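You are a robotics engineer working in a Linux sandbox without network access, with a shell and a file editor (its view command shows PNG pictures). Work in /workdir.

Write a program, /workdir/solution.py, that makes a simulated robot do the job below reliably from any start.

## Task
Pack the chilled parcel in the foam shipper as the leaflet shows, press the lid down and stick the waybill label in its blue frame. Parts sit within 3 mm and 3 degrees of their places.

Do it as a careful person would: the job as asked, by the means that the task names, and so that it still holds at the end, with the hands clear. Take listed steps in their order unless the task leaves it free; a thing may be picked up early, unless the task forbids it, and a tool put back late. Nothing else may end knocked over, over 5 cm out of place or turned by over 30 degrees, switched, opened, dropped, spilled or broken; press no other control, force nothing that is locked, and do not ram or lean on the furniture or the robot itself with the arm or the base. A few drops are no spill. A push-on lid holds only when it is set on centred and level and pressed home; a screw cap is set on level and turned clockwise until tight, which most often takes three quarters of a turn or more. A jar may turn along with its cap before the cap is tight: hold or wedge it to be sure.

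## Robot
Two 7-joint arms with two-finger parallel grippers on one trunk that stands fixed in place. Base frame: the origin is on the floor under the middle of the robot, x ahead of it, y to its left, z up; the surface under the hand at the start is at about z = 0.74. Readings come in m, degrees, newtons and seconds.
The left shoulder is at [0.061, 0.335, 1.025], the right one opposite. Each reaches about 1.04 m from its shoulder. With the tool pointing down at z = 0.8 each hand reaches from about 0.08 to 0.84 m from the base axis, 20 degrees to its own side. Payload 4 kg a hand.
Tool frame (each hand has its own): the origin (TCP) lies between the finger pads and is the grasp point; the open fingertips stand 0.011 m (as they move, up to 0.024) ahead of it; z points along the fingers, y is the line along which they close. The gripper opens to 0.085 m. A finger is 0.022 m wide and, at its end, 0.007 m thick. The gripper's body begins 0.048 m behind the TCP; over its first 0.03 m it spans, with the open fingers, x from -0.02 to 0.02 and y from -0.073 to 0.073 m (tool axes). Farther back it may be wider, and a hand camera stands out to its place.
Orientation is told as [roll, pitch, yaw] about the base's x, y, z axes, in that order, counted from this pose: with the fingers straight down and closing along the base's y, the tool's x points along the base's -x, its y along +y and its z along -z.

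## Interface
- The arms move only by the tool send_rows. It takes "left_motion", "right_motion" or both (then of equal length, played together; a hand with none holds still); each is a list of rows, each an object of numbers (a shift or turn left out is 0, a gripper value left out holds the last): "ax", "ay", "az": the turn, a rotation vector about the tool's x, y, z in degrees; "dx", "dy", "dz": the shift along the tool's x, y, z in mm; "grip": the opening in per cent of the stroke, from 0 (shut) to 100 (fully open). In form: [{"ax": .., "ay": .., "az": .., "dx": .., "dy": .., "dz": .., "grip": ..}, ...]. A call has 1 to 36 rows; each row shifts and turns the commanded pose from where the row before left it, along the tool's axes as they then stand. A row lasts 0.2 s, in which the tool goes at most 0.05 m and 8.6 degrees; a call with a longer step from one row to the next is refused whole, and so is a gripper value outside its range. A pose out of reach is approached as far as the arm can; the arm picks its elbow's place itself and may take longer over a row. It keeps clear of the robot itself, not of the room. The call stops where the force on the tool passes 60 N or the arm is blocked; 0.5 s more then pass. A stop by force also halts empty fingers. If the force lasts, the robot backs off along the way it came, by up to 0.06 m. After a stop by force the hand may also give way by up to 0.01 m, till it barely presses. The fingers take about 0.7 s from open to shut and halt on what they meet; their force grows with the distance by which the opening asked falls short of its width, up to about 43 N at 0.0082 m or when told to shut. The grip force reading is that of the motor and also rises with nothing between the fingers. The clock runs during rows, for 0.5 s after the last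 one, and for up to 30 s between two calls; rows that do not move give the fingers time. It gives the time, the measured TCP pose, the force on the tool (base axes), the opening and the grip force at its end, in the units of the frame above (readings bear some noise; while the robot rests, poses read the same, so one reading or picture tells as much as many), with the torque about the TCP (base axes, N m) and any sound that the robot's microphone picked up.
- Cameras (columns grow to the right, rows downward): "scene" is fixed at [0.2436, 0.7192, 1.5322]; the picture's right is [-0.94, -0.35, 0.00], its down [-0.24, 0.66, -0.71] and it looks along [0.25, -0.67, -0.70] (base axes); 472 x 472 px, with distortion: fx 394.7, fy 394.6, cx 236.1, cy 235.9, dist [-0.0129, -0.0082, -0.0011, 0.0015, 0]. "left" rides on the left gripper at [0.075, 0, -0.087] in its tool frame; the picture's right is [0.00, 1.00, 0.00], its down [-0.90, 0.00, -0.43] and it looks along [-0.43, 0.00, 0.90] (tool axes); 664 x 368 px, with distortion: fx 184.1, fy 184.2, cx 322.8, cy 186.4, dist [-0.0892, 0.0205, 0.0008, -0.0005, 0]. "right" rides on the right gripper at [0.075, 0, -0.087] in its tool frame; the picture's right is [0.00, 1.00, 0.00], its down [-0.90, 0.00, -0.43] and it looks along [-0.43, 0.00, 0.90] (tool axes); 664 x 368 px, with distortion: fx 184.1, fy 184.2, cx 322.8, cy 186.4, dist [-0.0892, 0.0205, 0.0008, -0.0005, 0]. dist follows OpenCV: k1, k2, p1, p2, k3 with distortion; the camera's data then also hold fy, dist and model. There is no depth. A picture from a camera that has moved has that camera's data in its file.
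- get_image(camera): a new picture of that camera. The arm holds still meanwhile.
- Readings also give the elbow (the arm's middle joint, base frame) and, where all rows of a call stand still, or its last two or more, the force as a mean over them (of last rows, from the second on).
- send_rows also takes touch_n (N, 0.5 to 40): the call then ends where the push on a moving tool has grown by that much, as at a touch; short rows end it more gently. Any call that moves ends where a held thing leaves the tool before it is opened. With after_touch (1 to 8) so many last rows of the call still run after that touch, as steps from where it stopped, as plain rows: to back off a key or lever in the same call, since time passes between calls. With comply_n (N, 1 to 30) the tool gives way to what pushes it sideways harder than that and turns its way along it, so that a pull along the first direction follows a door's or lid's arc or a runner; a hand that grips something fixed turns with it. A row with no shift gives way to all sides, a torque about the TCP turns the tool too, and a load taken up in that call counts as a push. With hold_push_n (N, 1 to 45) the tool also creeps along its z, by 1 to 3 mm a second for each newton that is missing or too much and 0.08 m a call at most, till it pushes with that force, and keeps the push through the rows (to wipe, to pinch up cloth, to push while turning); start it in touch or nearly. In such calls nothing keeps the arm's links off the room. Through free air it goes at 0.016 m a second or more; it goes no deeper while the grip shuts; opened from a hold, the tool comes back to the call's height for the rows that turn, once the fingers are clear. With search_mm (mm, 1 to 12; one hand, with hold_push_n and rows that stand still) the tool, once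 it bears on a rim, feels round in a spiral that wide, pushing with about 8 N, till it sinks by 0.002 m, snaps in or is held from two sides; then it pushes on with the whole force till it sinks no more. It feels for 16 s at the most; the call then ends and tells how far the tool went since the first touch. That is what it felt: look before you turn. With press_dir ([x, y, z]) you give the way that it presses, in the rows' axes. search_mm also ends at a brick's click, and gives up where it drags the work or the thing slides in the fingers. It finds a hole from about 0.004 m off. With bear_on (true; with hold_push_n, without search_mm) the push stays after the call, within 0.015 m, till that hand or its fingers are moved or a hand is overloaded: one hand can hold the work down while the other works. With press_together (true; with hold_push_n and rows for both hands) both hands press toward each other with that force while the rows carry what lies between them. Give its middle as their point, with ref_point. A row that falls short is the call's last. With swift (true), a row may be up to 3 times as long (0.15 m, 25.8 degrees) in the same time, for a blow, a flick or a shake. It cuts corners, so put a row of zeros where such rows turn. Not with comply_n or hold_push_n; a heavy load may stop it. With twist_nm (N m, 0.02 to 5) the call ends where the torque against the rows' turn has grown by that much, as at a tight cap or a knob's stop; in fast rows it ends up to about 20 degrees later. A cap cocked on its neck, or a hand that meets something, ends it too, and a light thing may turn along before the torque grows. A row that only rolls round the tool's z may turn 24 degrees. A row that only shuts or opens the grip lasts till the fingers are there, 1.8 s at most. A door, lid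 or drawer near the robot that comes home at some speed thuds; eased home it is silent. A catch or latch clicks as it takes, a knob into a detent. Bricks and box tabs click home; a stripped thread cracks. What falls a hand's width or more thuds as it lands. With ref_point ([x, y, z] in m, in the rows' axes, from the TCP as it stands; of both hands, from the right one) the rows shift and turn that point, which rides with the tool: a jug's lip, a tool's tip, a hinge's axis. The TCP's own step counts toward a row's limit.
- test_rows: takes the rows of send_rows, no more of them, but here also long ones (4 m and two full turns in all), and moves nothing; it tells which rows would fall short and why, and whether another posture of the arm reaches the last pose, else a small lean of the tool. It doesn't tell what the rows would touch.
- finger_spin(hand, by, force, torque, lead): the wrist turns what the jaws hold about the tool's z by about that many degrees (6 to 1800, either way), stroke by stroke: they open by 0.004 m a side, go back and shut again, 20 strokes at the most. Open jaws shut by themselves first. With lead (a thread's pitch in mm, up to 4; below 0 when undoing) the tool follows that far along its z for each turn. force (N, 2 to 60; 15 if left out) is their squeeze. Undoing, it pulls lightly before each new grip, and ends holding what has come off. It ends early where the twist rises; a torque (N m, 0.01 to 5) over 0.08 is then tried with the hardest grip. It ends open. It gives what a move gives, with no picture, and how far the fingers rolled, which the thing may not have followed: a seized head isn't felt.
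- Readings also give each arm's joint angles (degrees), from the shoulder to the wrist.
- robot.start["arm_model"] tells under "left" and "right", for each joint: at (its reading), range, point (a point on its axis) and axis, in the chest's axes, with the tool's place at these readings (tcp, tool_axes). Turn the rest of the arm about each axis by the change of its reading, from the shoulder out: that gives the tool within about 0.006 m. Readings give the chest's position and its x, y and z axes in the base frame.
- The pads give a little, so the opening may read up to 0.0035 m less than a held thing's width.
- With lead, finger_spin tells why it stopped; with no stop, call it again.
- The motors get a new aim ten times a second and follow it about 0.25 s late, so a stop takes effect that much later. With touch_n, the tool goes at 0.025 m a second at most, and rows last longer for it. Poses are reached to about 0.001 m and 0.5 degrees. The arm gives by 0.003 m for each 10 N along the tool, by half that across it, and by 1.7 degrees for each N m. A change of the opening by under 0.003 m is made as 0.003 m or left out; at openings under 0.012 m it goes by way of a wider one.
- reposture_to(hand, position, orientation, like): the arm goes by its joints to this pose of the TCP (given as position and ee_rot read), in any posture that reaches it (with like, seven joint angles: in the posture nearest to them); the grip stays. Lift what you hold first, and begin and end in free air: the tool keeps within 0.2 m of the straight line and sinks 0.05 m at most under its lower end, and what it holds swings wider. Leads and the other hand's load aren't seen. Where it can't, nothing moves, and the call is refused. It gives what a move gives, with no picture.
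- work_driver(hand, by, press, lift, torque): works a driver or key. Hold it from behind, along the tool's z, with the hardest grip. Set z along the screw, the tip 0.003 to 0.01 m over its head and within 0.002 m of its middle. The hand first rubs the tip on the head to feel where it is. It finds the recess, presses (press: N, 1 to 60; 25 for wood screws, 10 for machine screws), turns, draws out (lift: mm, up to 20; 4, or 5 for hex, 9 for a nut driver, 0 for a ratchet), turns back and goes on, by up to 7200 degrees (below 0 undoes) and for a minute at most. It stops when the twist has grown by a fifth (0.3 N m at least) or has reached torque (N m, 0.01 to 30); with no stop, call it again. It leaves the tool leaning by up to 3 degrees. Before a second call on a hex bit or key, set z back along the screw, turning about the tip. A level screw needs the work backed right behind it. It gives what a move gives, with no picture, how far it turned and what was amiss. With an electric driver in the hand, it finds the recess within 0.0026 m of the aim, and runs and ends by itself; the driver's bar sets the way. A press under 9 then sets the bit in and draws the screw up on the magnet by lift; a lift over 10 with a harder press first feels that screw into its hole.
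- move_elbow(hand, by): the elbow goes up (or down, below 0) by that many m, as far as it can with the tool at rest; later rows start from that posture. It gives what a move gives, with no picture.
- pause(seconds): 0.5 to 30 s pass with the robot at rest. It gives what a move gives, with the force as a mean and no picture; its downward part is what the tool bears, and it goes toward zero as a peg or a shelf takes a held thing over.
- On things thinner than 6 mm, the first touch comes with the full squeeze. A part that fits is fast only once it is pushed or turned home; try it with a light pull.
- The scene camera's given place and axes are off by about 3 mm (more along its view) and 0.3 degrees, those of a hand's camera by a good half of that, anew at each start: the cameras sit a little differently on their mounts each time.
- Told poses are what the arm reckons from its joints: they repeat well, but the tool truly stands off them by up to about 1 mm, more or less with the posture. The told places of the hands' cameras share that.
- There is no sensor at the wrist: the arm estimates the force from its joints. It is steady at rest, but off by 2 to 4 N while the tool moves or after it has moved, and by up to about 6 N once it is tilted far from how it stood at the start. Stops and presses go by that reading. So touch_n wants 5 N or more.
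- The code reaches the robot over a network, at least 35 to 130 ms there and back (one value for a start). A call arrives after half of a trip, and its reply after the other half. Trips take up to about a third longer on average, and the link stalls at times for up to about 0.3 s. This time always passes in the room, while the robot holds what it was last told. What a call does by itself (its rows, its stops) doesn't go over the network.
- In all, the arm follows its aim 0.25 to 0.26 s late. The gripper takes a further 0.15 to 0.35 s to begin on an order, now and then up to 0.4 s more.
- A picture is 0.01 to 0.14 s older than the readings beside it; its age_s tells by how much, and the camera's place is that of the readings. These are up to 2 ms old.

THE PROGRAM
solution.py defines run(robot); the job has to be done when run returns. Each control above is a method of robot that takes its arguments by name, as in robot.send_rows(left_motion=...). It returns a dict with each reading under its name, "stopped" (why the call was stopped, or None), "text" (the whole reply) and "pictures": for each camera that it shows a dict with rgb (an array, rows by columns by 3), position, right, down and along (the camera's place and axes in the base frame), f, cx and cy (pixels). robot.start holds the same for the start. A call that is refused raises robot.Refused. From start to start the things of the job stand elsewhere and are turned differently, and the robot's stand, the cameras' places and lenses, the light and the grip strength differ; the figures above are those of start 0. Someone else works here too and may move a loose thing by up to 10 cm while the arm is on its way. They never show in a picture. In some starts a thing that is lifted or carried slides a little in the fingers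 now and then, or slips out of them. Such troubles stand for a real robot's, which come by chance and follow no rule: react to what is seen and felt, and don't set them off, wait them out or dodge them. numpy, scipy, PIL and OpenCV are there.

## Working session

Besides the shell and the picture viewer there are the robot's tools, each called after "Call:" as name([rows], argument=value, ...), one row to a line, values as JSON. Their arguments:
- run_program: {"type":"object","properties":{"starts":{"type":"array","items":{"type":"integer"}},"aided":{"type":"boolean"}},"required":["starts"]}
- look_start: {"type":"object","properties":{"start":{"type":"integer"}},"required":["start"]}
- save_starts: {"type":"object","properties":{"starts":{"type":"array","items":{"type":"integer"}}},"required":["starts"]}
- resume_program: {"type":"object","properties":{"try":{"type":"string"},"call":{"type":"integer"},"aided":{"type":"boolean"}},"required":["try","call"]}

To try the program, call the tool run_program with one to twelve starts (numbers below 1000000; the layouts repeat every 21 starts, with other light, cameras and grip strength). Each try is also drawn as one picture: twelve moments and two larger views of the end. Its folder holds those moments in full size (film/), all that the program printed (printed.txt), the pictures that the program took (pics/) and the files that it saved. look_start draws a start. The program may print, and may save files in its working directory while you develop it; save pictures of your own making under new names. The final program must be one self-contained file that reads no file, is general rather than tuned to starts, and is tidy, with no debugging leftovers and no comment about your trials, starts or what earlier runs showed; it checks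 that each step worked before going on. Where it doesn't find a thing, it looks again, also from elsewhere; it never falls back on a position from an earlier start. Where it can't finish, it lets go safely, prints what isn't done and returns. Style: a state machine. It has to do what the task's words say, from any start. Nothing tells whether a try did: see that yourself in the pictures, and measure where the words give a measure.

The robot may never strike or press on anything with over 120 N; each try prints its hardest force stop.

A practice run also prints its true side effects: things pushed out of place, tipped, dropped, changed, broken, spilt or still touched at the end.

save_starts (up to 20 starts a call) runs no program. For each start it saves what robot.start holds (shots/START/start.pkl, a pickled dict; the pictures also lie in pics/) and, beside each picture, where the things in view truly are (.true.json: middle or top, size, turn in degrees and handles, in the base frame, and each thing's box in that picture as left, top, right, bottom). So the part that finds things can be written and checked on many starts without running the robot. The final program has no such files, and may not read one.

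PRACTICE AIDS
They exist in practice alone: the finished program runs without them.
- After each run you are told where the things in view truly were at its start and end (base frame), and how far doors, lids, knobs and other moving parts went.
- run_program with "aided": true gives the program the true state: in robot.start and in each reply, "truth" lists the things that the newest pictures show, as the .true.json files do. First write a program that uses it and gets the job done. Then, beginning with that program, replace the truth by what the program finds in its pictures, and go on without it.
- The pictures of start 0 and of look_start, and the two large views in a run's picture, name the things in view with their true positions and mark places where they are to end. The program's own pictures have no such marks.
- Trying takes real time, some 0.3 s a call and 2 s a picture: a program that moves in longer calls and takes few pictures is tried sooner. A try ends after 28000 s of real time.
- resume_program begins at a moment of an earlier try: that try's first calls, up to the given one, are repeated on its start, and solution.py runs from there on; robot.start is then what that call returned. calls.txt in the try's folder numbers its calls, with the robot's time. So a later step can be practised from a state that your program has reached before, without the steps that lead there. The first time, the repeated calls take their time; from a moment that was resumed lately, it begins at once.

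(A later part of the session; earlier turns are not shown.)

```bash
cd /workdir && cat src/p70_job.py
```

```text
# ---------------------------------------------------------------- the job

STOCK = {LID: 1, LABEL: 1, CHILLI: 4, HONEY: 2, BRICK: 4}
BENCH = (0.22, 0.96, -0.68, 0.60)
DIVIDERS = (LONG_DIVIDER, SHORT_DIVIDER)
ANYHOW = freedoms(("shift", (1, 0, 0), 0.005), ("shift", (0, 1, 0), 0.005), ("shift", UP, 0.008),
                  ("turn", UP, 3), ("turn", (1, 0, 0), 3), ("turn", (0, 1, 0), 3))
IN_SHIPPER = freedoms(("shift", (1, 0, 0), 0.002), ("shift", (0, 1, 0), 0.002), ("shift", UP, 0.01), ("turn", UP, 3))
MOST_SETBACKS = 14


def around(point, radius):
    return point[0] - radius, point[0] + radius, point[1] - radius, point[1] + radius


def apart(a, b):
    return float(np.hypot(*(a.p - b.p)[:2]))


def racked(rack, views):
    """Fits of the dividers that stand in a rack at this pose."""
    fits = [(kind, Fit(kind.shape, rack @ Pose((0, slot, RACK_TOP)), views, reaches=(4, 2, 2)))
            for kind, slot in zip((LONG_DIVIDER, SHORT_DIVIDER, SHORT_DIVIDER), RACK_SLOTS)]
    return [(kind, fit) for kind, fit in fits if fit.good(0.3)]


def spot_shipper(views, area):
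    """The rough pose of the open shipper, which the lid resembles, or None."""
    lids = [fit.pose for fit in LID.find(views, area) if fit.good(0.5)]
    spots = [pose for pose, score in SHIPPER.spot(views, area, 3)
             if score > 0.35 and not any(apart(pose, lid) < 0.08 for lid in lids)]
    return spots[0] if spots else None


class Job:
    """A state machine: each state is a method that does one step, checks it and gives the next state.
    A step that fails raises a Setback, which leads to the state `recover`."""

    def __init__(self, robot):
        self.link, self.room = Link(robot), Room()
        self.arms = [Arm(self.link, hand) for hand in HANDS]
        self.views = {}
        self.plan = self.label_plan = self.print = None
        self.lid_pressed = self.label_pressed = False
        self.setbacks = self.surveys = 0

    def run(self, state=None):
        state = state or self.survey
        while state:
            try:
                state = state()
            except Setback as setback:
                print(f"{state.__name__}: {setback}")
                self.setbacks += 1
                state = self.recover if self.setbacks <= MOST_SETBACKS else self.give_up

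    def use(self, arm):
        """Puts the other arm out of the way."""
        self.arms.sort(key=lambda other: other is not arm)
        self.arms[1].retire(self.room)

    # ---- finding things

    def survey(self):
        """Each arm looks over its half of the bench, each time from a little elsewhere."""
        shift = np.array([(0, 0), (-0.09, 0.07), (0.04, -0.07)][self.surveys % 3])
        self.surveys += 1
        for arm in sorted(self.arms, key=lambda arm: -abs(arm.pose.p[1])):
            if arm in self.views:
                continue
            self.use(arm)
            out, views = arm.kinematics.outward, []
            for x, y, side in ((0.56, 0.42, -90), (0.56, 0.18, -90), (0.58, 0.04, 0)):
                pose = Pose((x + shift[0], out * (y + shift[1]), 1.03), hand_axes(out * side))
                arm.travel(arm.within_reach(pose), self.room, opening=FULL_OPENING)
                views.append(arm.look())
            if not arm.calibrated:
                self.calibrate(arm, views)
            self.views[arm] = views
        return self.take_stock

    def calibrate(self, arm, views):
        """Takes the camera's colour cast from the table, and its mount error from close looks at the shipper."""
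        gain = (TABLE_COLOUR / np.median(np.vstack([view.table_colours() for view in views]), 0)).astype(np.float32)
        arm.gain = arm.gain * gain
        for view in views:
            view.rgb *= gain
        pose = spot_shipper(views, BENCH)
        if not pose:
            raise Setback("the shipper isn't in sight")
        for side, height in ((-60, 0.92), (10, 0.90), (100, 0.88)):
            axes = hand_axes(-arm.kinematics.outward * side)
            arm.travel(arm.within_reach(Pose(pose.p - 0.025 * axes[:, 0], axes).at_height(height)), self.room)
            views.append(arm.look())
        mount, pose = calibrate(views, SHIPPER.shape, pose, arm.mount)
        fits = [Fit(SHIPPER.shape, pose, [view], ON_LEVEL / 100, reaches=(2,)) for view in views]
        if any(fit.seen > 100 and fit.share < 0.5 for fit in fits) or not all(fit.good() for fit in fits[-3:]):
            raise Setback("the shipper's pictures don't agree")
        arm.mount, arm.calibrated = mount, True
        self.room.things = [Thing(SHIPPER, pose)]

    def take_stock(self):
        """Notes all things that aren't packed yet."""
        room, views, self.views = self.room, sum(self.views.values(), []), {}
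        racks = [fit.pose if fit.pose.R[0, 1] < 0 else fit.pose @ Pose.flat(0, 0, 0, 180)
                 for fit in RACK.find(views, BENCH, 3)]
        if racks and not room.one(RACK):
            room.things.append(Thing(RACK, max(racks, key=lambda pose: sum(fit.share for _, fit in racked(pose, views)))))
        if not room.one(RACK):
            raise Setback("the divider rack isn't in sight")
        room.things = [thing for thing in room.things if thing.place or thing.kind in (SHIPPER, RACK)]
        rack = room.one(RACK).pose
        room.things += [Thing(kind, fit.pose) for kind, fit in racked(rack, views)]
        area = (*BENCH[:2], rack.p[1] - 0.52, rack.p[1] + 0.58)
        for kind, count in STOCK.items():
            fits = [fit for fit in kind.find(views, area, count + 1) if not room.in_shipper(fit.pose)]
            room.things += [Thing(kind, fit.pose) for fit in fits[:count - len(room.all(kind))]]
        for label in room.loose(LABEL):
            room.dispenser = label.pose = label.pose if label.pose.R[0, 0] > 0 else label.pose @ Pose.flat(0, 0, 0, 180)
        return self.choose

    def locate(self, thing, views, radius=0.14):
        """Notes where these views show the thing and its like nearby. Tells whether they show the thing."""
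        kind, room = thing.kind, self.room
        if kind in DIVIDERS or room.in_shipper(thing.pose):
            fit = Fit(kind.shape, thing.pose, views, reaches=(6, 3, 2))
            if fit.good():
                room.move(thing, fit.pose)
            return fit.good()
        loose = room.loose(kind)
        fits = [fit for fit in kind.find(views, around(thing.pose.p, radius), len(loose) + 1, [thing.pose])
                if fit.good() and not room.in_shipper(fit.pose)]
        for other, fit in sorted(itertools.product(loose, fits), key=lambda pair: apart(pair[0].pose, pair[1].pose)):
            if other in loose and fit in fits and apart(other.pose, fit.pose) < (1.5 * radius if other is thing else 0.02):
                room.move(other, fit.pose)
                loose.remove(other)
                fits.remove(fit)
        return thing not in loose

    def sight_shipper(self, view):
        """Notes where this view shows the shipper, or its lid once that is on. Tells whether it is about where it was."""
        shipper = self.room.one(SHIPPER)
        top = self.room.at(PACKING[-1]) or shipper
        fit = Fit(top.kind.shape, top.pose, [view], reaches=(7, 4, 2, 2))
        if fit.good():
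            self.room.move(shipper, fit.pose @ top.pose.inv() @ shipper.pose)
        return fit.good()

    def look_round(self, spot, load=None):
        """Two views of a spot from above, with the working arm."""
        arm, views = self.arms[0], []
        ahead = bearing(spot - arm.kinematics.shoulder)
        for side in sorted((ahead - 45, ahead + 45), key=lambda side: -heading(side) @ arm.aim.R[:, 0]):
            pose = Pose(spot - 0.12 * heading(side), hand_axes(side, 0 if load else 20)).at_height(1.0)
            arm.travel(arm.within_reach(pose), self.room, load)
            views.append(arm.look(load))
        return views

    def seek(self):
        """Looks for a thing that was moved or has fallen."""
        thing = self.plan.thing
        if not self.locate(thing, self.look_round(thing.pose.p), 0.2):
            self.room.things.remove(thing)
        return self.choose

    def seek_shipper(self):
        room, load = self.room, self.plan if self.holding() else None
        shipper = room.one(SHIPPER)
        top, area = room.at(PACKING[-1]) or shipper, around(shipper.pose.p, 0.16)
        views = self.look_round(shipper.pose.p, load)
        fits = top.kind.find(views, area, base=top.pose.p[2])
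        if not fits or not fits[0].good():
            raise Setback("the shipper isn't in sight")
        room.move(shipper, fits[0].pose.at_height(TABLE))
        return self.carry if load else self.choose

    # ---- packing

    def choose(self):
        """Picks the next step of the leaflet."""
        room, shipper, self.plan = self.room, self.room.one(SHIPPER), None
        place = next((place for place in PACKING if not room.at(place)), None)
        if not place:
            if not self.lid_pressed:
                return self.press_lid
            if room.at(LABEL_PLACE):
                return self.finish if self.label_pressed else self.press_label
            return self.sight_label if room.one(LABEL) else self.look_again
        loose = sorted(room.loose(place.kind), key=lambda thing: apart(thing.pose, shipper.pose))
        target = shipper.pose @ place.pose
        plans = itertools.chain((best_plan(room, self.arms, thing, GRASPS[thing.kind], target, place) for thing in loose),
                                (staging_plan(room, self.arms, thing, target) for thing in loose))
        self.plan = next(filter(None, plans), None)
        return self.approach if self.plan else self.look_again

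    def look_again(self):
        return self.survey if self.surveys < 5 else self.give_up

    def approach(self):
        plan, arm = self.plan, self.plan.arm
        self.use(arm)
        planned = plan.thing.pose
        arm.travel(arm.within_reach(plan.pick().raised(plan.grasp.depth + 0.018)), self.room, opening=plan.grasp.opening)
        if not self.locate(plan.thing, [arm.look()]):
            raise Setback(f"the {plan.thing.kind.name} isn't where it was")
        if apart(planned, plan.thing.pose) > 0.008 or planned.angle_to(plan.thing.pose) > 8:
            return self.choose
        return self.take

    def take(self):
        plan, arm = self.plan, self.plan.arm
        pick = plan.pick()
        arm.go(pick.raised(plan.grasp.depth + 0.005))
        if not arm.line(pick, 0.005, touch_n=10):
            raise Setback("the fingers met something")
        arm.settle(pick)
        arm.grip(0)
        if plan.thing.kind is LID:
            arm.follow([arm.aim])
        if not self.holding():
            raise Setback(f"the fingers missed the {plan.thing.kind.name}")
        if not plan.grasp.tipped.tilt:
            plan.note_hold(arm.pose)
        arm.line(arm.aim.moved((plan.thing.pose @ plan.grasp.tipped).R[:, 2] * 0.02), 0.007)
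        return self.carry

    def holding(self):
        plan = self.plan
        if not plan or plan.arm.opening > 0:
            return False
        if plan.thing.kind is LID:
            return 0.03 < plan.arm.width < 0.075
        return max(-0.005, -0.5 * plan.grasp.width) < plan.arm.width - plan.grasp.width < 0.003

    def carry(self):
        plan, arm, room = self.plan, self.plan.arm, self.room
        above = plan.put(room).raised(room.highest(plan.thing) + HEADROOM - plan.target(room).p[2])
        if plan.thing.kind is LID:
            across = above.R[:, 1] * np.sign(above.R[:, 1] @ (plan.pick().p - above.p) or 1)
            above = above.moved(0.14 * across)
        arm.travel(arm.within_reach(above), room, plan)
        if not self.holding():
            raise Setback(f"the {plan.thing.kind.name} has slipped out")
        view = arm.look()
        self.check_hold(view)
        view.hide(plan.held_corners())
        if plan.place.packed and not self.sight_shipper(view):
            return self.seek_shipper
        return self.set_lid if plan.thing.kind is LID else self.insert

    def check_hold(self, view):
        """Notes how the thing sits in the fingers if it has slid."""
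        plan, tool = self.plan, self.plan.arm.pose
        held, (x, y, _) = tool @ plan.in_hand, tool.R.T
        free = freedoms(("shift", x, 0.002), ("shift", y, 0.001), ("shift", UP, 0.008), ("turn", y, 6))
        free[-1, :3] = np.cross(free[-1, 3:], held.p - tool.p)
        fit = max((Fit(plan.held_kind().shape, held.raised(-sunk), [view], free, reaches=(6, 4, 2, 2))
                   for sunk in (0, 0.008, 0.016)), key=lambda fit: round(fit.share, 1))
        if fit.good(0.7) and fit.pose.angle_to(held) > 5:
            plan.in_hand = tool.inv() @ fit.pose
        elif fit.good(0.7) and held.p[2] - fit.pose.p[2] > 0.004:
            plan.in_hand = tool.inv() @ held.at_height(fit.pose.p[2])

    def line_up(self, entry):
        """Brings the held thing over its place and down to the entry. Gives by how much the aim must lead."""
        arm = self.plan.arm
        if apart(arm.aim, entry) > 0.004 or arm.aim.angle_to(entry) > 2:
            arm.go(arm.within_reach(entry.at_height(max(arm.aim.p[2], entry.p[2] + 0.015))))
        if not arm.line(entry, 0.005, touch_n=8):
            raise Setback("it met something above its place")
        return arm.settle(entry).p - entry.p

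    def insert(self):
        plan, arm, room = self.plan, self.plan.arm, self.room
        put, bias = plan.put(room), room.one(SHIPPER).pose.R @ plan.place.bias
        rim = TABLE + LIP - plan.target(room).p[2] if plan.place.packed else 0.0
        put = put.moved(self.line_up(put.moved(bias).raised(rim + 0.005)))
        corners = [arm.aim]
        if plan.place.packed:
            corners += [put.moved(bias).raised(rim - 0.006), put.raised(rim - 0.012), put.raised(0.006)]
        path = [pose for a, b in zip(corners, corners[1:]) for pose in between(a, b, 0.004)]
        arm.follow(path + between(corners[-1], put.raised(-0.01), 0.002), touch_n=8)
        if not self.holding() or arm.pose.p[2] > put.p[2] + 0.012:
            raise Setback(f"the {plan.thing.kind.name} doesn't go in")
        return self.let_go

    def set_lid(self):
        """A squeezed lid is too narrow for the shipper: it is set on the bottles' caps and sinks as it is let go."""
        plan, arm = self.plan, self.plan.arm
        put, end = plan.put(self.room), plan.target(self.room).R[:, 0] * np.sign(plan.grasp.tool.p[0])
        put = put.moved(-0.0007 * end)
        put = put.moved(self.line_up(put.raised(CAPS - LEDGE + 0.008)))
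        arm.line(put.raised(CAPS - LEDGE + 0.001 if plan.held_kind() is SQUEEZED_LID else 0.0), 0.003, touch_n=8)
        return self.let_go

    def let_go(self):
        plan, arm, room = self.plan, self.plan.arm, self.room
        plan.thing.pose = plan.target(room)
        plan.thing.place = plan.place if plan.place.packed else None
        arm.grip(plan.grasp.release)
        clear = arm.aim.raised(plan.grasp.depth + 0.008)
        above = arm.within_reach(clear.at_height(room.highest() + 0.06))
        arm.follow(between(arm.aim, clear, 0.012) + between(clear, above, 0.03))
        arm.grip(FULL_OPENING)
        return self.inspect_lid if plan.thing.kind is LID else self.inspect

    def inspect(self):
        plan, view = self.plan, self.plan.arm.look()
        self.sight_shipper(view)
        fit = Fit(plan.thing.kind.shape, plan.thing.pose, [view], IN_SHIPPER, reaches=(6, 3, 2))
        return self.choose

    def inspect_lid(self):
        arm, lid = self.arms[0], self.room.one(LID)
        axes = hand_axes(bearing(arm.aim.R[:, 0]))
        arm.go(arm.within_reach(Pose(lid.pose.p - 0.03 * axes[:, 0], axes).at_height(0.95)), opening=FULL_OPENING)
        view = arm.look()
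        fit = Fit(LID.shape, lid.pose, [view], ANYHOW, reaches=(8, 4, 2, 2))
        proud = fit.pose.at(slab(SHIPPER_HALF, 0, 0))[:, 2].max() - lid.pose.p[2]
        if fit.good(0.7) and proud < 0.005 and apart(fit.pose, lid.pose) < (0.012 if self.lid_pressed else 0.005):
            self.sight_shipper(view)
            return self.choose
        lid.place, lid.pose, self.lid_pressed = None, Pose.flat(*fit.pose.p, fit.pose.yaw), False
        raise Setback("the lid isn't seated")

    def press(self, spots, forces):
        """Presses straight down on each spot of the lid with the shut fingertips."""
        room, options = self.room, []
        for arm, side in itertools.product(self.arms, range(0, 360, 30)):
            pads = [Pose(spot + UP * tip_ahead(0), hand_axes(room.one(LID).pose.yaw + side)) for spot in spots]
            cost = sum(effort(room, arm, pad.raised(0.02), 0.0, None) for pad in pads) / len(pads)
            options.append((cost + self.arms.index(arm) + arm.aim.angle_to(pads[0]) / 90 + (side % 90 > 0), arm, pads))
        _, arm, pads = min(options, key=lambda option: option[0])
        self.use(arm)
        arm.travel(pads[0].raised(0.03), room, opening=0)
        for pad, force in zip(pads, forces):
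            over = pad.at_height(max(arm.aim.p[2], pad.p[2] + 0.012))
            arm.follow(between(arm.aim, over, 0.04) + between(over, pad.raised(0.002), 0.008))
            arm.follow([arm.aim] * 9, hold_push_n=force)
            firm = arm.reading("contact_force")[2] > 0.6 * force and -0.025 < arm.pose.p[2] - pad.p[2] < 0.006
            arm.line(arm.aim.at_height(pad.p[2] + 0.035), 0.015)
            if not firm:
                raise Setback("the fingers found nothing firm to press")

    def press_lid(self):
        self.press(self.room.one(LID).pose.at([(x, 0, LID_TOP) for x in (0, 0.06, -0.06)]), (35, 18, 18))
        self.lid_pressed = True
        return self.inspect_lid

    # ---- the label

    def sight_label(self):
        """Finds the label on its feeder and learns its print."""
        room, label = self.room, self.room.one(LABEL)
        arm = min(self.arms, key=lambda arm: np.linalg.norm(arm.kinematics.shoulder - label.pose.p))
        self.use(arm)
        arm.travel(arm.within_reach(label.pose @ Pose((-0.09, 0, 0.06), hand_axes(0, 30))), room, opening=FULL_OPENING)
        view = arm.look()
        if not self.locate(label, [view]):
            room.things.remove(label)
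            raise Setback("the label isn't on its feeder")
        moved, room.dispenser = apart(label.pose, room.dispenser) > 0.015, label.pose
        if moved:
            return self.sight_label
        self.print, self.label_plan = Print(view, label.pose), label_plan(room, self.arms)
        if not self.label_plan:
            raise Setback("the label can't be reached")
        return self.pinch_label

    def pinch_label(self):
        room, arm, label = self.room, self.label_plan.arm, self.room.one(LABEL)
        pinch = label.pose @ self.label_plan.pinch
        before = pinch.moved(-0.03 * label.pose.R[:, 0])
        self.use(arm)
        arm.travel(before, room, opening=LABEL_OPENING)
        if not arm.line(pinch, 0.006, touch_n=10):
            raise Setback("the fingers met the feeder")
        arm.settle(pinch)
        arm.grip(0)
        if arm.width > 0.003:
            raise Setback("the fingers caught the feeder")
        arm.go(pinch.raised(0.03), 0.005)
        arm.go(arm.within_reach(before.raised(0.17)), 0.015)
        return self.lay_label

    def lay_label(self):
        """One hand lays the label in the frame and shifts it as the other hand's camera tells."""
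        room, plan, arm = self.room, self.label_plan, self.label_plan.arm
        watcher = self.arms[1]
        arm.travel(plan.frame(room) @ plan.laying[0].raised(0.025), room)
        post = lookout(room, watcher, plan.frame(room).at([0.035, 0, 0]), [plan.frame(room) @ pose for pose in plan.laying[::4]])
        if post:
            watcher.travel(post, room, opening=FULL_OPENING)
            self.sight_shipper(watcher.look())
        shift = Pose()
        for _ in range(4):
            path = [plan.frame(room) @ shift @ pose for pose in plan.laying]
            if not arm.follow(between(arm.aim, path[0], 0.015) + path[1:]):
                raise Setback("the label didn't come down")
            view = (watcher if post else arm).look()
            self.sight_shipper(view)
            pose, score = self.print.match(view, plan.frame(room), 0.012)
            dlog('label', score, np.round(1000 * plan.frame(room).local(pose.p), 1), round(wrap(pose.yaw - plan.frame(room).yaw), 1))
            p2, s2 = self.print.match(arm.look(), plan.frame(room), 0.012); dlog('own', s2, np.round(1000 * plan.frame(room).local(p2.p), 1), round(wrap(p2.yaw - plan.frame(room).yaw), 1))
            if score < 0.5:
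                raise Setback("the label isn't seen on the lid")
            error = plan.frame(room).inv() @ pose
            if np.linalg.norm(error.p) < 0.0014 and abs(error.yaw) < 1.2:
                break
            shift = error.inv() @ shift
            arm.follow(path[-2::-1])
        else:
            raise Setback("the label doesn't come to lie in its frame")
        return self.release_label

    def release_label(self):
        room, arm, label = self.room, self.label_plan.arm, self.room.one(LABEL)
        label.pose, label.place = self.label_plan.frame(room), LABEL_PLACE
        arm.grip(0.012)
        arm.line(arm.aim.moved(-0.04 * arm.aim.R[:, 2]), 0.005)
        arm.lift(0.06)
        pose, score = self.print.match(self.arms[1].look(), label.pose)
        dlog('label', score, np.round(1000 * label.pose.local(pose.p), 1), round(wrap(pose.yaw - label.pose.yaw), 1))
        self.arms.reverse()
        return self.choose

    def press_label(self):
        label = self.room.one(LABEL).pose
        self.press(label.at([(x, y, 0) for x in (0, 0.026, 0.052, -0.026, -0.052) for y in (0, 0.034, -0.034)]),
                   itertools.repeat(12))
        self.label_pressed = True
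        return self.choose

    def finish(self):
        arm, label = self.arms[0], self.room.one(LABEL)
        axes = hand_axes(bearing(arm.aim.R[:, 0]), 30)
        arm.travel(Pose(label.pose.p - 0.09 * unit(axes[:, 0] * [1, 1, 0]) + 0.08 * UP, axes), self.room, opening=FULL_OPENING)
        view = arm.look()
        self.sight_shipper(view)
        pose, score = self.print.match(view, label.pose)
        dlog('label', score, np.round(1000 * label.pose.local(pose.p), 1), round(wrap(pose.yaw - label.pose.yaw), 1))
        return None

    # ---- when a step has failed

    def recover(self):
        arm, plan = self.arms[0], self.plan
        if self.holding():
            arm.lift(max(0.02, self.room.highest(plan.thing) + HEADROOM - plan.held_corners()[:, 2].min()))
            return self.carry
        if plan:
            arm.grip(plan.grasp.opening)
        arm.lift(max(0.02, 0.95 - arm.aim.p[2]))
        arm.grip(FULL_OPENING)
        if not all(arm.calibrated for arm in self.arms) or not self.room.one(RACK):
            return self.survey
        self.link.robot.get_image(camera="scene")
        return self.seek if plan and not plan.thing.place else self.choose

    def give_up(self):
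        print("gave up")


def run(robot):
    Job(robot).run()
```

```bash
cd /workdir && cat src/p50_arm.py src/p45_room.py
```

```text
# ---------------------------------------------------------------- the arms

DOWN = np.diag([-1.0, 1.0, -1.0])
HEADROOM = 0.02                         # between what is carried and the highest thing on the table


class Setback(Exception):
    """A step that didn't work out."""


def between(a, b, step, twist=0.0):
    """Poses along the straight way from a to b, at most `step` apart, turning by `twist` about the vertical."""
    rest = turn_vector(a.R.T @ turn(UP, -twist) @ b.R)
    count = int(np.ceil(max(np.linalg.norm(b.p - a.p) / step, (abs(twist) + np.linalg.norm(rest)) / 8, 1)))
    return [Pose(a.p + (b.p - a.p) * t,
                 turn(UP, twist * t) @ a.R @ Rotation.from_rotvec(rest * t, degrees=True).as_matrix())
            for t in np.arange(1, count + 1) / count]


def rows(path):
    """The rows that lead from each pose to the next."""
    return [dict(zip(("dx", "dy", "dz", "ax", "ay", "az"), np.r_[1000 * a.local(b.p), turn_vector(a.R.T @ b.R)].tolist()))
            for a, b in zip(path, path[1:])]


class Link:
    """The robot's controls, and the newest readings."""

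    def __init__(self, robot):
        self.robot, self.readings = robot, dict(robot.start)

    def call(self, control, **arguments):
        try:
            reply = getattr(self.robot, control)(**arguments)
        except self.robot.Refused as refusal:
            raise Setback(f"{control} was refused: {refusal}") from refusal
        self.readings.update(reply)
        return reply


class Arm:
    """One arm with its camera. `aim` is the pose that it was last sent to, `load` the plan whose thing it holds."""

    def __init__(self, link, hand):
        self.link, self.hand = link, hand
        chest = Pose(link.readings["chest position"], np.array(link.readings["chest axes"]).T)
        self.kinematics = Kinematics(link.readings["arm_model"][hand], chest)
        self.aim, self.load = self.pose, None
        self.mount, self.gain, self.calibrated = Pose(), 1.0, False
        self.rest = Pose((0.42, 0.45 * self.kinematics.outward, 1.02), hand_axes(0))

    def reading(self, name):
        return self.link.readings[f"{self.hand}_{name}"]

    @property
    def pose(self):
        turned = Rotation.from_euler("xyz", self.reading("ee_rot"), degrees=True).as_matrix()
        return Pose(self.reading("position"), turned @ DOWN)

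    @property
    def width(self):
        return self.reading("gripper_width")

    def is_at(self, pose, distance, angle):
        return np.linalg.norm(self.pose.p - pose.p) < distance and self.pose.angle_to(pose) < angle

    def follow(self, path, opening=None, **options):
        """Goes along the poses, one a row. Tells whether the hand came to the last one."""
        path = [self.aim] + path + path[-1:]
        motion = rows(path)
        if opening is not None:
            motion[0]["grip"] = 100 * opening / FULL_OPENING
        for first in range(0, len(motion), 36):
            part = motion[first:first + 36]
            reply = self.link.call("send_rows", **{self.hand + "_motion": part}, **options)
            self.aim = path[first + len(part)]
            came = not reply["stopped"] and self.is_at(self.aim, 0.012, 4)
            if not came or not self.is_at(self.aim, 0.0022, 1.2):
                self.aim = self.pose
            if not came:
                return False
        return True

    def can_follow(self, path):
        every = len(path) // 30 + 1
        motion = rows([self.aim] + path[every - 1::every] + path[-1:])
        return "fall short" not in self.link.robot.test_rows(**{self.hand + "_motion": motion})["text"]

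    def line(self, goal, step=0.03, **options):
        return self.follow(between(self.aim, goal, step), **options)

    def go(self, goal, step=0.03, **options):
        if not self.line(goal, step, **options):
            raise Setback(f"the {self.hand} hand didn't get where it was sent")

    def lift(self, height):
        self.line(self.within_reach(self.aim.raised(height)))

    def settle(self, goal):
        """Takes out what the hand stands off the goal, and gives the aim at which it stands best."""
        for _ in range(3):
            off = goal.p - self.pose.p
            if np.hypot(*off[:2]) < 0.0008 and abs(off[2]) < 0.0012 and self.pose.angle_to(goal) < 0.6:
                break
            self.line(Pose(self.aim.p + 0.7 * off, goal.R))
        return self.aim

    def grip(self, opening):
        self.link.call("send_rows", **{self.hand + "_motion": [{"grip": 100 * opening / FULL_OPENING}]})

    def reposture(self, goal):
        angles, _ = self.kinematics.posture(goal, 0.733)
        if angles is None:
            raise Setback(f"the {self.hand} arm can't reach there")
        orientation = Rotation.from_matrix(goal.R @ DOWN).as_euler("xyz", degrees=True)
        reply = self.link.call("reposture_to", hand=self.hand, position=goal.p.tolist(),
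                               orientation=orientation.tolist(), like=angles.tolist())
        self.aim = goal if self.is_at(goal, 0.0022, 1.2) else self.pose
        if reply["stopped"]:
            raise Setback(f"the {self.hand} arm was stopped")

    def within_reach(self, pose):
        """The pose, drawn in level toward the shoulder as far as the arm's length demands."""
        wrist = self.kinematics.wrist(pose)
        spare = np.sqrt(max(0.727 ** 2 - wrist[2] ** 2, 0)) - np.hypot(*wrist[:2])
        return pose.moved(min(spare, 0) * unit(wrist * [1, 1, 0]))

    def twist_to(self, goal):
        """The turn about the vertical to the goal that keeps the wrist's last joint within its range."""
        model = self.kinematics
        x, y, z, w = Rotation.from_matrix(goal.R @ self.aim.R.T).as_quat()
        twist = wrap(np.degrees(2 * np.arctan2(z, w)))
        angles, _ = model.posture(self.within_reach(goal), 0.733)
        if angles is None:
            return twist
        swing = wrap(bearing(model.wrist(goal)) - bearing(model.wrist(self.aim)))
        roll = swing + model.signs[6] * (self.reading("joint angles")[6] - angles[6])
        return roll + wrap(twist - roll)

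    def route(self, first, last, twist, clearance):
        """The way across between two raised poses, bent where `clearance(pose)` finds too little room."""
        routes = []
        for back, up in ((0, 0), (0.05, 0), (0.1, 0), (0.05, 0.05), (0.15, 0.05), (-0.08, 0.05)):
            a, b = (pose.moved(np.array([-back, 0, up])) for pose in (first, last))
            across = [first] + between(first, a, 0.04) + between(a, b, 0.046, twist) + between(b, last, 0.04)
            across = [self.within_reach(pose) for pose in across]
            routes.append((min(map(clearance, across)), across))
            if routes[-1][0] > 0.012:
                break
        return max(routes, key=lambda route: route[0])[1]

    def shape(self):
        """Points over the hand and its load, in tool axes."""
        return np.vstack([hand_points(FULL_OPENING)] + ([self.load.outline()] if self.load else []))

    def aloft(self, pose, room):
        """The pose, raised till the hand and its load are over everything on the table."""
        level = room.highest(self.load and self.load.thing) + HEADROOM
        return pose.raised(max(0.0, level - pose.at(self.shape())[:, 2].min()))

    def way(self, goal, room):
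        """A path up, across and down to the goal that the arm can follow, or None."""
        shape, thing = self.shape(), self.load and self.load.thing
        near = self.twist_to(goal)
        for twist in (near, near - 360 * np.sign(near))[:1 + (abs(near) > 70)]:
            across = self.route(self.aloft(self.aim, room), self.aloft(goal, room), twist,
                                lambda pose: room.gaps(pose.at(shape), thing).min())
            corners = [self.aim] + across + [goal]
            path = [pose for a, b in zip(corners, corners[1:]) if np.linalg.norm(a.p - b.p) > 2e-4 or a.angle_to(b) > 0.1
                    for pose in between(a, b, 0.048 if b in across[1:] else 0.03)] or [goal]
            if self.can_follow(path):
                return path
        return None

    def travel(self, goal, room, opening=FULL_OPENING):
        """Goes to the goal over everything on the table. Empty fingers take the given opening on the way."""
        path = self.way(goal, room)
        if not path:
            self.line(self.within_reach(self.aloft(self.aim, room).raised(0.05)))
            self.reposture(self.within_reach(self.aloft(goal, room).raised(0.05)))
            path = between(self.aim, goal, 0.03)
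        self.follow(path, None if self.load else opening)
        if self.link.readings["stopped"]:
            raise Setback(f"the {self.hand} arm was stopped on its way")
        if not self.is_at(goal, 0.0022, 1.2):
            self.go(goal)

    def retire(self, room):
        if not self.is_at(self.rest, 0.01, 5):
            self.travel(self.rest, room)

    def body(self, pose):
        """Points along the arm and over its hand at a pose, each with the radius of what lies round it."""
        hand = pose.at(hand_points(FULL_OPENING))
        angles, _ = self.kinematics.posture(pose, 0.733)
        joints = self.kinematics.forward(self.reading("joint angles") if angles is None else angles)[1]
        links = np.vstack([np.linspace(joints[1], joints[3], 8), np.linspace(joints[3], joints[5], 8)])
        return np.vstack([hand, links]), np.r_[np.zeros(len(hand)), np.full(len(links), 0.05)]

    def crowding(self, pose, others):
        """A cost that grows as the arm at this pose nears the other arm's bodies, and is infinite close by."""
        points, radii = self.body(pose)
        gap = min((spatial.distance.cdist(points, other) - radii[:, None] - thick).min() for other, thick in others)
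        return 0.6 / gap if gap > 0.035 else np.inf

    def look(self):
        """A new view, without the fingers."""
        view = View(self.link.robot.get_image(camera=self.hand)["pictures"][self.hand], self.mount, self.gain)
        view.hide_fingers(self.pose, self.width)
        return view


# ---------------------------------------------------------------- the room

class Thing:
    """A thing of the job where it was last seen; `place` is its place in the shipper once it is packed."""

    def __init__(self, kind, pose):
        self.kind, self.pose, self.place = kind, pose, None


# The fixed furniture, in the axes of the divider rack, whose y faces the robot.
LEAFLET = Body((0.215, 0.05), 0, 0.31, (0, -0.05))
LEAFLET_FOOT = Pose((0, -0.064, 0), turn((1, 0, 0), 30))
NEXT_LEAFLET_AT = -0.755
NEXT_STATIONS = [Body((0.205, 0.1125), 0, 0.092, (-0.655, 0.1425)), Body((0.2, 0.3), 0, 0.07, (0.79, 0.1))]
BACK_WALL = Body((1.0, 0.1), 0, 1.0, (0, -0.35))
TABLE_TOP = Body((2.0, 2.0), TABLE - 0.1, TABLE)
TRUNK = Body((0.13, 0.42), 0, 1.15)
DISPENSER = Body((0.060, 0.059), -LABEL_LEVEL, 0, (0.019, 0))


class Room:
    """What stands on the table."""

    def __init__(self):
        self.things, self.dispenser = [], None
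        self.furniture = [(Pose(), [TABLE_TOP, TRUNK])]

    def furnish(self, rack, views):
        """Notes the rack and the furniture round it. The views tell where along the wall the leaflet leans."""
        foot, xs = rack @ LEAFLET_FOOT, np.arange(-0.4, 0.5, 0.005)
        points = foot.at([[(x, 0, z) for z in (0.04, 0.06, 0.08, 0.1, 0.12)] for x in xs])
        votes = sum(view.sample(view.clear * (view.plane("is cream") - 0.4), view.project(points)) for view in views)
        leaflet_at = xs[np.argmax(np.convolve(votes.sum(1), np.ones(85), "same"))]
        self.things.append(Thing(RACK, rack))
        self.furniture += [(foot @ Pose((x, 0, 0)), [LEAFLET]) for x in (leaflet_at, NEXT_LEAFLET_AT)]
        self.furniture.append((rack, NEXT_STATIONS + [BACK_WALL]))

    def all(self, kind):
        return [thing for thing in self.things if thing.kind is kind]

    def one(self, kind):
        return next(iter(self.all(kind)), None)

    def loose(self, kind):
        return [thing for thing in self.all(kind) if not thing.place]

    def at(self, place):
        return next((thing for thing in self.things if thing.place is place), None)

    def in_shipper(self, pose):
        return bool((np.abs(self.one(SHIPPER).pose.local(pose.p)[:2]) < SHIPPER_HALF).all())

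    def move(self, thing, pose):
        """Notes a thing's new pose. What is packed goes along with the shipper."""
        if thing.kind.period:
            spin = pose.yaw - thing.pose.yaw
            pose = pose @ Pose.flat(0, 0, 0, wrap(spin, thing.kind.period) - spin)
        if thing.kind is SHIPPER:
            for packed in self.things:
                if packed.place:
                    packed.pose = pose @ thing.pose.inv() @ packed.pose
        thing.pose = pose

    def obstacles(self, without=None):
        found = self.furniture + [(t.pose, t.kind.bodies) for t in self.things if t is not without]
        return found + [(self.dispenser, [DISPENSER])] if self.dispenser else found

    def gaps(self, points, without=None, heed=0.04):
        """The distances of these points from each obstacle that lies within `heed` of them."""
        gaps = [heed]
        for pose, bodies in self.obstacles(without):
            local = pose.local(points)
            low, high = local.min(0) - heed, local.max(0) + heed
            gaps += [body.distance(local).min() for body in bodies
                     if (body.centre + body.half > low).all() and (body.centre - body.half < high).all()]
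        return np.array(gaps)

    def highest(self, without=None):
        return max([TABLE + 0.095] + [t.pose.p[2] + t.kind.height for t in self.things if t is not without])
```

```bash
cd /workdir && cat src/p60_plan.py src/p65_label.py src/p25_hand.py
```

```text
# ---------------------------------------------------------------- grasps and places

class Place:
    """Where a part belongs, in the shipper's axes; it passes the rim shifted by `bias`.
    A place that isn't `packed` is a spot on the table, in the base's axes."""

    def __init__(self, kind, x, y, yaw=0.0, z=FLOOR, bias=(0, 0, 0), packed=True):
        self.kind, self.pose, self.bias, self.packed = kind, Pose.flat(x, y, z, yaw), np.array(bias, float), packed


PACKING = ([Place(LONG_DIVIDER, 0, 0)]
           + [Place(SHORT_DIVIDER, 0.030 * a, 0, 90) for a in SIDES]
           + [Place(HONEY, 0, 0.0302 * b) for b in SIDES]
           + [Place(CHILLI, 0.0602 * a, 0.0302 * b) for a in SIDES for b in SIDES]
           + [Place(BRICK, 0.1075 * a, 0.030 * b, 90, bias=(-0.002 * a, -0.0005 * b, 0)) for a in SIDES for b in SIDES]
           + [Place(LID, 0, 0, z=LEDGE)])
LABEL_PLACE = Place(LABEL, 0, 0, z=LEDGE + LID_TOP)


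class Grasp:
    """A way to hold a thing. The pads meet it at `x` along it and reach from the height `low` up to its top;
    `side` and `pitch` turn the hand in the thing's axes; a divider may be tipped by `lean` in its rack."""

    def __init__(self, kind, width, opening, release, low, side, pitch, x=0.0, lean=0.0, cost=0.0):
        self.width, self.opening, self.release = width, opening, release
        self.depth = kind.height - low
        axes, swing = hand_axes(side, pitch), np.radians(pitch)
        back = self.depth / 2 * np.cos(swing)
        contact = np.array([x, 0, low + back * np.cos(swing) + 0.011 * abs(np.sin(swing))])
        self.tool = Pose(contact - (tip_ahead(width) - back) * axes[:, 2], axes)
        self.tipped = Pose(R=turn((1, 0, 0), lean))
        self.cost = cost + abs(pitch) / 12 + (pitch / 30) ** 2 + (pitch < 0) + abs(lean) / 3


def divider_grasps(kind, offsets):
    return [Grasp(kind, 0.003, 0.020, 0.014, low, side, pitch, x, lean, cost) for low, cost in ((0.014, 0), (0.022, 4))
            for side in (0, 180) for x in offsets for pitch in (0, 12, 24, 33, 42, -12, -24)
            for lean in (0, 3, -3, 6, -6, 9, -9)]


def bottle_grasps(kind):
    return [Grasp(kind, 0.035, 0.055, 0.047, 0.059, side, pitch) for side in range(0, 360, 30)
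            for pitch in (0, 12, 24, 36, -15, -30)]


PITCHES = (0, 10, 20, 30, 40, -10, -20, -30)
GRASPS = {
    LONG_DIVIDER: divider_grasps(LONG_DIVIDER, (0.0,)),
    SHORT_DIVIDER: divider_grasps(SHORT_DIVIDER, (-0.030, -0.021, 0.021, 0.030)),
    CHILLI: bottle_grasps(CHILLI),
    HONEY: bottle_grasps(HONEY),
    BRICK: [Grasp(BRICK, 0.019, 0.036, 0.026, 0.0495, side, pitch) for side in (0, 180) for pitch in PITCHES],
    LID: [Grasp(LID, 0.041, FULL_OPENING, FULL_OPENING, LID_TOP + 0.001, side, pitch, x) for side in (0, 180)
          for x in (-HANDLE_AT, HANDLE_AT) for pitch in PITCHES],
}
# Grasps that only serve to set a thing down nearer by.
SPARE_GRASPS = {BRICK: [Grasp(BRICK, 0.055, 0.075, 0.07, 0.04, side, pitch) for side in (90, 270) for pitch in PITCHES]}


class Plan:
    """One part's move: the arm and grasp that take it, and its place, turned by `spin`."""

    def __init__(self, arm, thing, grasp, place, spin, cost):
        self.arm, self.thing, self.grasp, self.place, self.spin, self.cost = arm, thing, grasp, place, spin, cost
        self.in_hand, self.tries = grasp.tool.inv(), 0

    def pick(self):
        return self.thing.pose @ self.grasp.tipped @ self.grasp.tool

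    def note_hold(self, tool):
        """Notes where the thing sits in fingers that have shut on it at this pose: they square it to the pads."""
        self.in_hand.p[[0, 2]] = tool.local(self.thing.pose.p)[[0, 2]]

    def held_kind(self):
        return SQUEEZED_LID if self.thing.kind is LID and self.arm.width < 0.06 else self.thing.kind

    def is_held(self):
        if self.thing.kind is LID:
            return 0.03 < self.arm.width < 0.075
        return max(-0.005, -0.5 * self.grasp.width) < self.arm.width - self.grasp.width < 0.003

    def outline(self):
        """Points round the held thing, in tool axes."""
        return self.in_hand.at(self.held_kind().corners)

    def target(self, room):
        frame = room.one(SHIPPER).pose if self.place.packed else Pose()
        return frame @ self.place.pose @ Pose.flat(0, 0, 0, self.spin)

    def put(self, room):
        return self.target(room) @ self.in_hand.inv()


def effort(room, arm, tool, opening, thing):
    """How awkward it is for the hand to come down to a pose: infinite if it is out of reach or blocked."""
    cost = arm.kinematics.posture(tool, 0.727)[1] + (min(0, arm.kinematics.outward * tool.p[1] + 0.08) / 0.08) ** 2
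    if np.isfinite(cost):
        cost += arm.kinematics.posture(tool.raised(0.04), 0.733)[1]
    if np.isfinite(cost):
        gaps = room.gaps(tool.at(hand_points(opening)), thing, heed=0.015)
        cost += np.inf if gaps.min() < 0.001 else 4 * ((1 - np.minimum(gaps, 0.015) / 0.015) ** 2).sum()
    return cost


def best_plan(room, arms, thing, grasps, target, place):
    """The easiest way to take a thing to the target pose, or None."""
    best, known = None, {}
    for arm in arms:
        for grasp in sorted(grasps, key=lambda grasp: grasp.cost):
            least = best.cost if best else np.inf
            cost = grasp.cost + 1.5 * arms.index(arm)
            if cost < least:
                cost += effort(room, arm, thing.pose @ grasp.tipped @ grasp.tool, grasp.opening, thing)
            for spin in range(0, 360, thing.kind.period or 30) if cost < least else ():
                tool = target @ Pose.flat(0, 0, 0, spin) @ grasp.tool
                key = (arm.hand, *np.round(tool.p, 4), *np.round(tool.R[:, 0], 3))
                if key not in known:
                    known[key] = effort(room, arm, tool, grasp.release, thing)
                if cost + known[key] < least:
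                    least = cost + known[key]
                    best = Plan(arm, thing, grasp, place, spin, least)
    return best


def staging_plan(room, arms, thing, target):
    """A way to set a thing down on a free spot from which it can be packed, or None."""
    kind = thing.kind
    spots = [Pose.flat(x, y, TABLE, yaw) for x in np.arange(0.34, 0.7, 0.04) for y in np.arange(-0.44, 0.45, 0.04)
             for yaw in (0, 45, 90, 135)[:4 if kind.period else 1]]
    spots.sort(key=lambda spot: np.linalg.norm(spot.p - thing.pose.p))
    free = (spot for spot in spots if np.sort(room.gaps(spot.at(kind.corners) + 0.02 * UP, thing))[1:2].min(initial=1) > 0.035)
    for spot in itertools.islice(free, 40):
        place = Place(kind, *spot.p[:2], spot.yaw, TABLE, packed=False)
        plan = best_plan(room, arms, thing, GRASPS[kind] + SPARE_GRASPS.get(kind, []), spot, place)
        if plan and best_plan(room, arms, Thing(kind, spot), GRASPS[kind], target, place):
            return plan
    return None


# ---------------------------------------------------------------- handling the label

LABEL_BITE = 0.018                      # how far the fingers reach over the label's short edge
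LABEL_FREE = 2 * LABEL_HALF[0] - LABEL_BITE - 0.002
LABEL_OPENING = 0.028
LABEL_TACK = (0.04, 0, 0)               # where the other hand sticks the label down before it is let go


def label_hold(x, height, slope, flip, swing=0.0):
    """A hand that holds a sheet by its faces, in the axes of the label or its frame: the fingertips are at x and
    `height`, and point along x and down by `slope`. `flip` tells on which side the camera is."""
    axes = hand_axes(swing + 90 * flip, 0, flip * (90 - slope))
    return Pose(np.array([x, 0, height]) - tip_ahead(0) * axes[:, 2], axes)


class LabelPlan:
    """The label's move: the arm, its pinch on the feeder, and the end of the frame from which it is laid."""

    def __init__(self, arm, thing, flip, slope, swing, end, lay_slope):
        self.arm, self.thing, self.end = arm, thing, Pose.flat(0, 0, LID_TOP, end)
        self.pinch = label_hold(LABEL_BITE - LABEL_HALF[0], 0, slope, flip, swing)
        # The label hangs from the fingers. They come down in an arc round its far edge, which lays it out.
        arc = [(LABEL_HALF[0] + 0.003 - LABEL_FREE * np.cos(a), LABEL_FREE * np.sin(a))
               for a in np.radians(np.linspace(70, 9, 16))]
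        self.arc = [label_hold(x, height, lay_slope, flip, swing) for x, height in [(arc[0][0], 0.135)] + arc]
        self.shift, self.tries = Pose(), 0

    def pick(self):
        return self.thing.pose @ self.pinch

    def is_held(self):
        return self.arm.width < 0.003

    def outline(self):
        """Where the label's far end may hang, in tool axes."""
        return (tip_ahead(0) + LABEL_FREE) * np.array([UP, -self.arc[0].R[2]])

    def frame(self, room):
        return room.one(LID).pose @ self.end

    def laying(self, room):
        """The poses that lay the label out, as far as the hand keeps clear of the lid's handle."""
        path = [self.frame(room) @ self.shift @ pose for pose in self.arc]
        while len(path) > 12 and room.gaps(path[-1].at(hand_points(0.0)), self.thing).min() < 0.004:
            path.pop()
        return path


def label_plan(room, arms):
    """The easiest way to take the label to its frame, or None."""
    label, best, least = room.one(LABEL), None, np.inf
    for arm, flip, swing in itertools.product(arms, SIDES, (0, 12, -12, 24, -24)):
        pinches, lays = [], []
        for slope in (15, 25, 35):
            tool = LabelPlan(arm, label, flip, slope, swing, 0, 40).pick()
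            cost = sum(effort(room, arm, tool.moved(-back * label.pose.R[:, 0]), LABEL_OPENING, label) for back in (0, 0.03))
            pinches.append((cost / 2 + slope / 6, slope))
        for end, slope in itertools.product((0, 180), range(44, 81, 6)):
            plan = LabelPlan(arm, label, flip, 15, swing, end, slope)
            cost = sum(effort(room, arm, plan.frame(room) @ plan.arc[k], 0.0, label) for k in (0, -1))
            lays.append((cost / 2 + slope / 4, end, slope))
        cost = min(pinches)[0] + min(lays)[0] + abs(swing) / 2
        if cost < least:
            best, least = LabelPlan(arm, label, flip, min(pinches)[1], swing, *min(lays)[1:]), cost
    return best


def lookouts(room, arm, spot, others):
    """Poses from which the arm's camera sees a spot, clear of the other arm's bodies, the best first."""
    options = []
    for side, distance in itertools.product(range(0, 360, 20), (0.10, 0.14, 0.19)):
        pose = Pose(spot - distance * heading(side) + 0.06 * UP, hand_axes(side, 15 + 200 * distance))
        cost = effort(room, arm, pose, FULL_OPENING, None) + 50 * distance
        if np.isfinite(cost):
            options.append((cost + arm.crowding(pose, others), pose))
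    return [pose for cost, pose in sorted(options, key=lambda option: option[0]) if np.isfinite(cost)]


def ink(view, pose, half):
    """The print on a level patch, one value a millimetre: how much darker it is than its paper."""
    xs, ys = (np.arange(-round(1000 * h), round(1000 * h) + 1) / 1000 for h in half)
    uv = view.project(pose.at(np.stack(np.meshgrid(xs, ys, [0.0], indexing="ij"), -1)[:, :, 0]))
    light = cv2.GaussianBlur(view.sample(np.ascontiguousarray(view.rgb[..., 2]), uv), (0, 0), 1.0) + 1
    paper = cv2.morphologyEx(light, cv2.MORPH_CLOSE, np.ones((17, 17)))
    return (1 - light / paper) * cv2.erode(view.sample(view.clear, uv), np.ones((5, 5)))


class Print:
    """The label's print, as a view shows it on the label at a known pose."""

    HALF, REACH = np.subtract(LABEL_HALF, 0.003), 0.025

    def __init__(self, view, pose):
        self.ink = ink(view, pose, self.HALF)

    def match(self, view, frame, start=-1.0):
        """The label's pose in the frame's axes, from its print beyond x = start, or None if it doesn't show."""
        skip = max(0, round(1000 * (start + self.HALF[0])))

        def trial(yaw):
            turned = Pose.flat(0, 0, 0, yaw)
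            seen = ink(view, frame @ turned, self.HALF + self.REACH)
            scores = cv2.matchTemplate(seen[skip:], self.ink[skip:], cv2.TM_CCOEFF_NORMED)
            fine = cv2.resize(scores, None, fx=5, fy=5, interpolation=cv2.INTER_CUBIC)
            x, y = (np.array(np.unravel_index(fine.argmax(), fine.shape)) - 2) / 5000 - self.REACH
            return float(fine.max()), yaw, turned @ Pose((x, y, 0))

        rough = max(map(trial, range(-10, 11, 2)))[1]
        score, _, pose = max(map(trial, rough + np.arange(-1.5, 1.6, 0.25)))
        return pose if score > 0.55 else None


# ---------------------------------------------------------------- the hand's shape

def box_corners(x, y, z):
    return np.array([(a, b, c) for a in x for b in y for c in z], float)


def circle(radius, z, count=28):
    return np.array([radius * heading(360 * (k + 0.5) / count) + z * UP for k in range(count)])


def tip_ahead(opening):
    """How far the fingertips stand ahead of the TCP: they swing forward as they shut."""
    return np.sqrt(0.05715 ** 2 - (opening / 2 - 0.005) ** 2) - 0.0325


def finger_sections(opening):
    """Cross sections of one finger from its tip back to the palm, each as four corners in tool axes."""
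    y, tip = opening / 2, tip_ahead(opening)
    rows = [(tip, y, y + 0.007, 0.011), (tip - 0.019, y, y + 0.010, 0.011), (tip - 0.036, y, y + 0.016, 0.014),
            (tip - 0.050, 0.6 * y, y + 0.030, 0.020), (-0.062, 0.0, 0.054 + 0.45 * y, 0.020),
            (-0.085, 0.0, 0.054 + 0.45 * y, 0.020)]
    return [box_corners((-x, x), (inner, outer), (z,)) for z, inner, outer, x in rows]


@functools.lru_cache(maxsize=None)
def hand_points(opening):
    """Points over the fingers, palm, wrist and camera in tool axes, for checking the room around them."""
    s = finger_sections(opening)
    finger = np.vstack([a + (b - a) * t for a, b in zip(s, s[1:]) for t in (0, 0.33, 0.67)] + s[-1:])
    finger = np.vstack([finger, finger * [0, 1, 1]])
    return np.vstack([finger, finger * [1, -1, 1]]
                     + [circle(r, -z, 12) for z, r in ((0.085, 0.038), (0.12, 0.044), (0.17, 0.047),
                                                       (0.22, 0.047), (0.27, 0.047), (0.32, 0.05))]
                     + [box_corners((0.058,), (-0.02, 0.02), (-0.092,)),
                        box_corners((0.092,), (-0.02, 0.02), (-0.076,)),
                        box_corners((0.106,), (-0.02, 0.02), (-0.105,)),
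                        box_corners((0.085,), (-0.046, 0, 0.046), (-0.150, -0.185)),
                        box_corners((-0.062,), (-0.025, 0.025), (-0.090, -0.135))])
```

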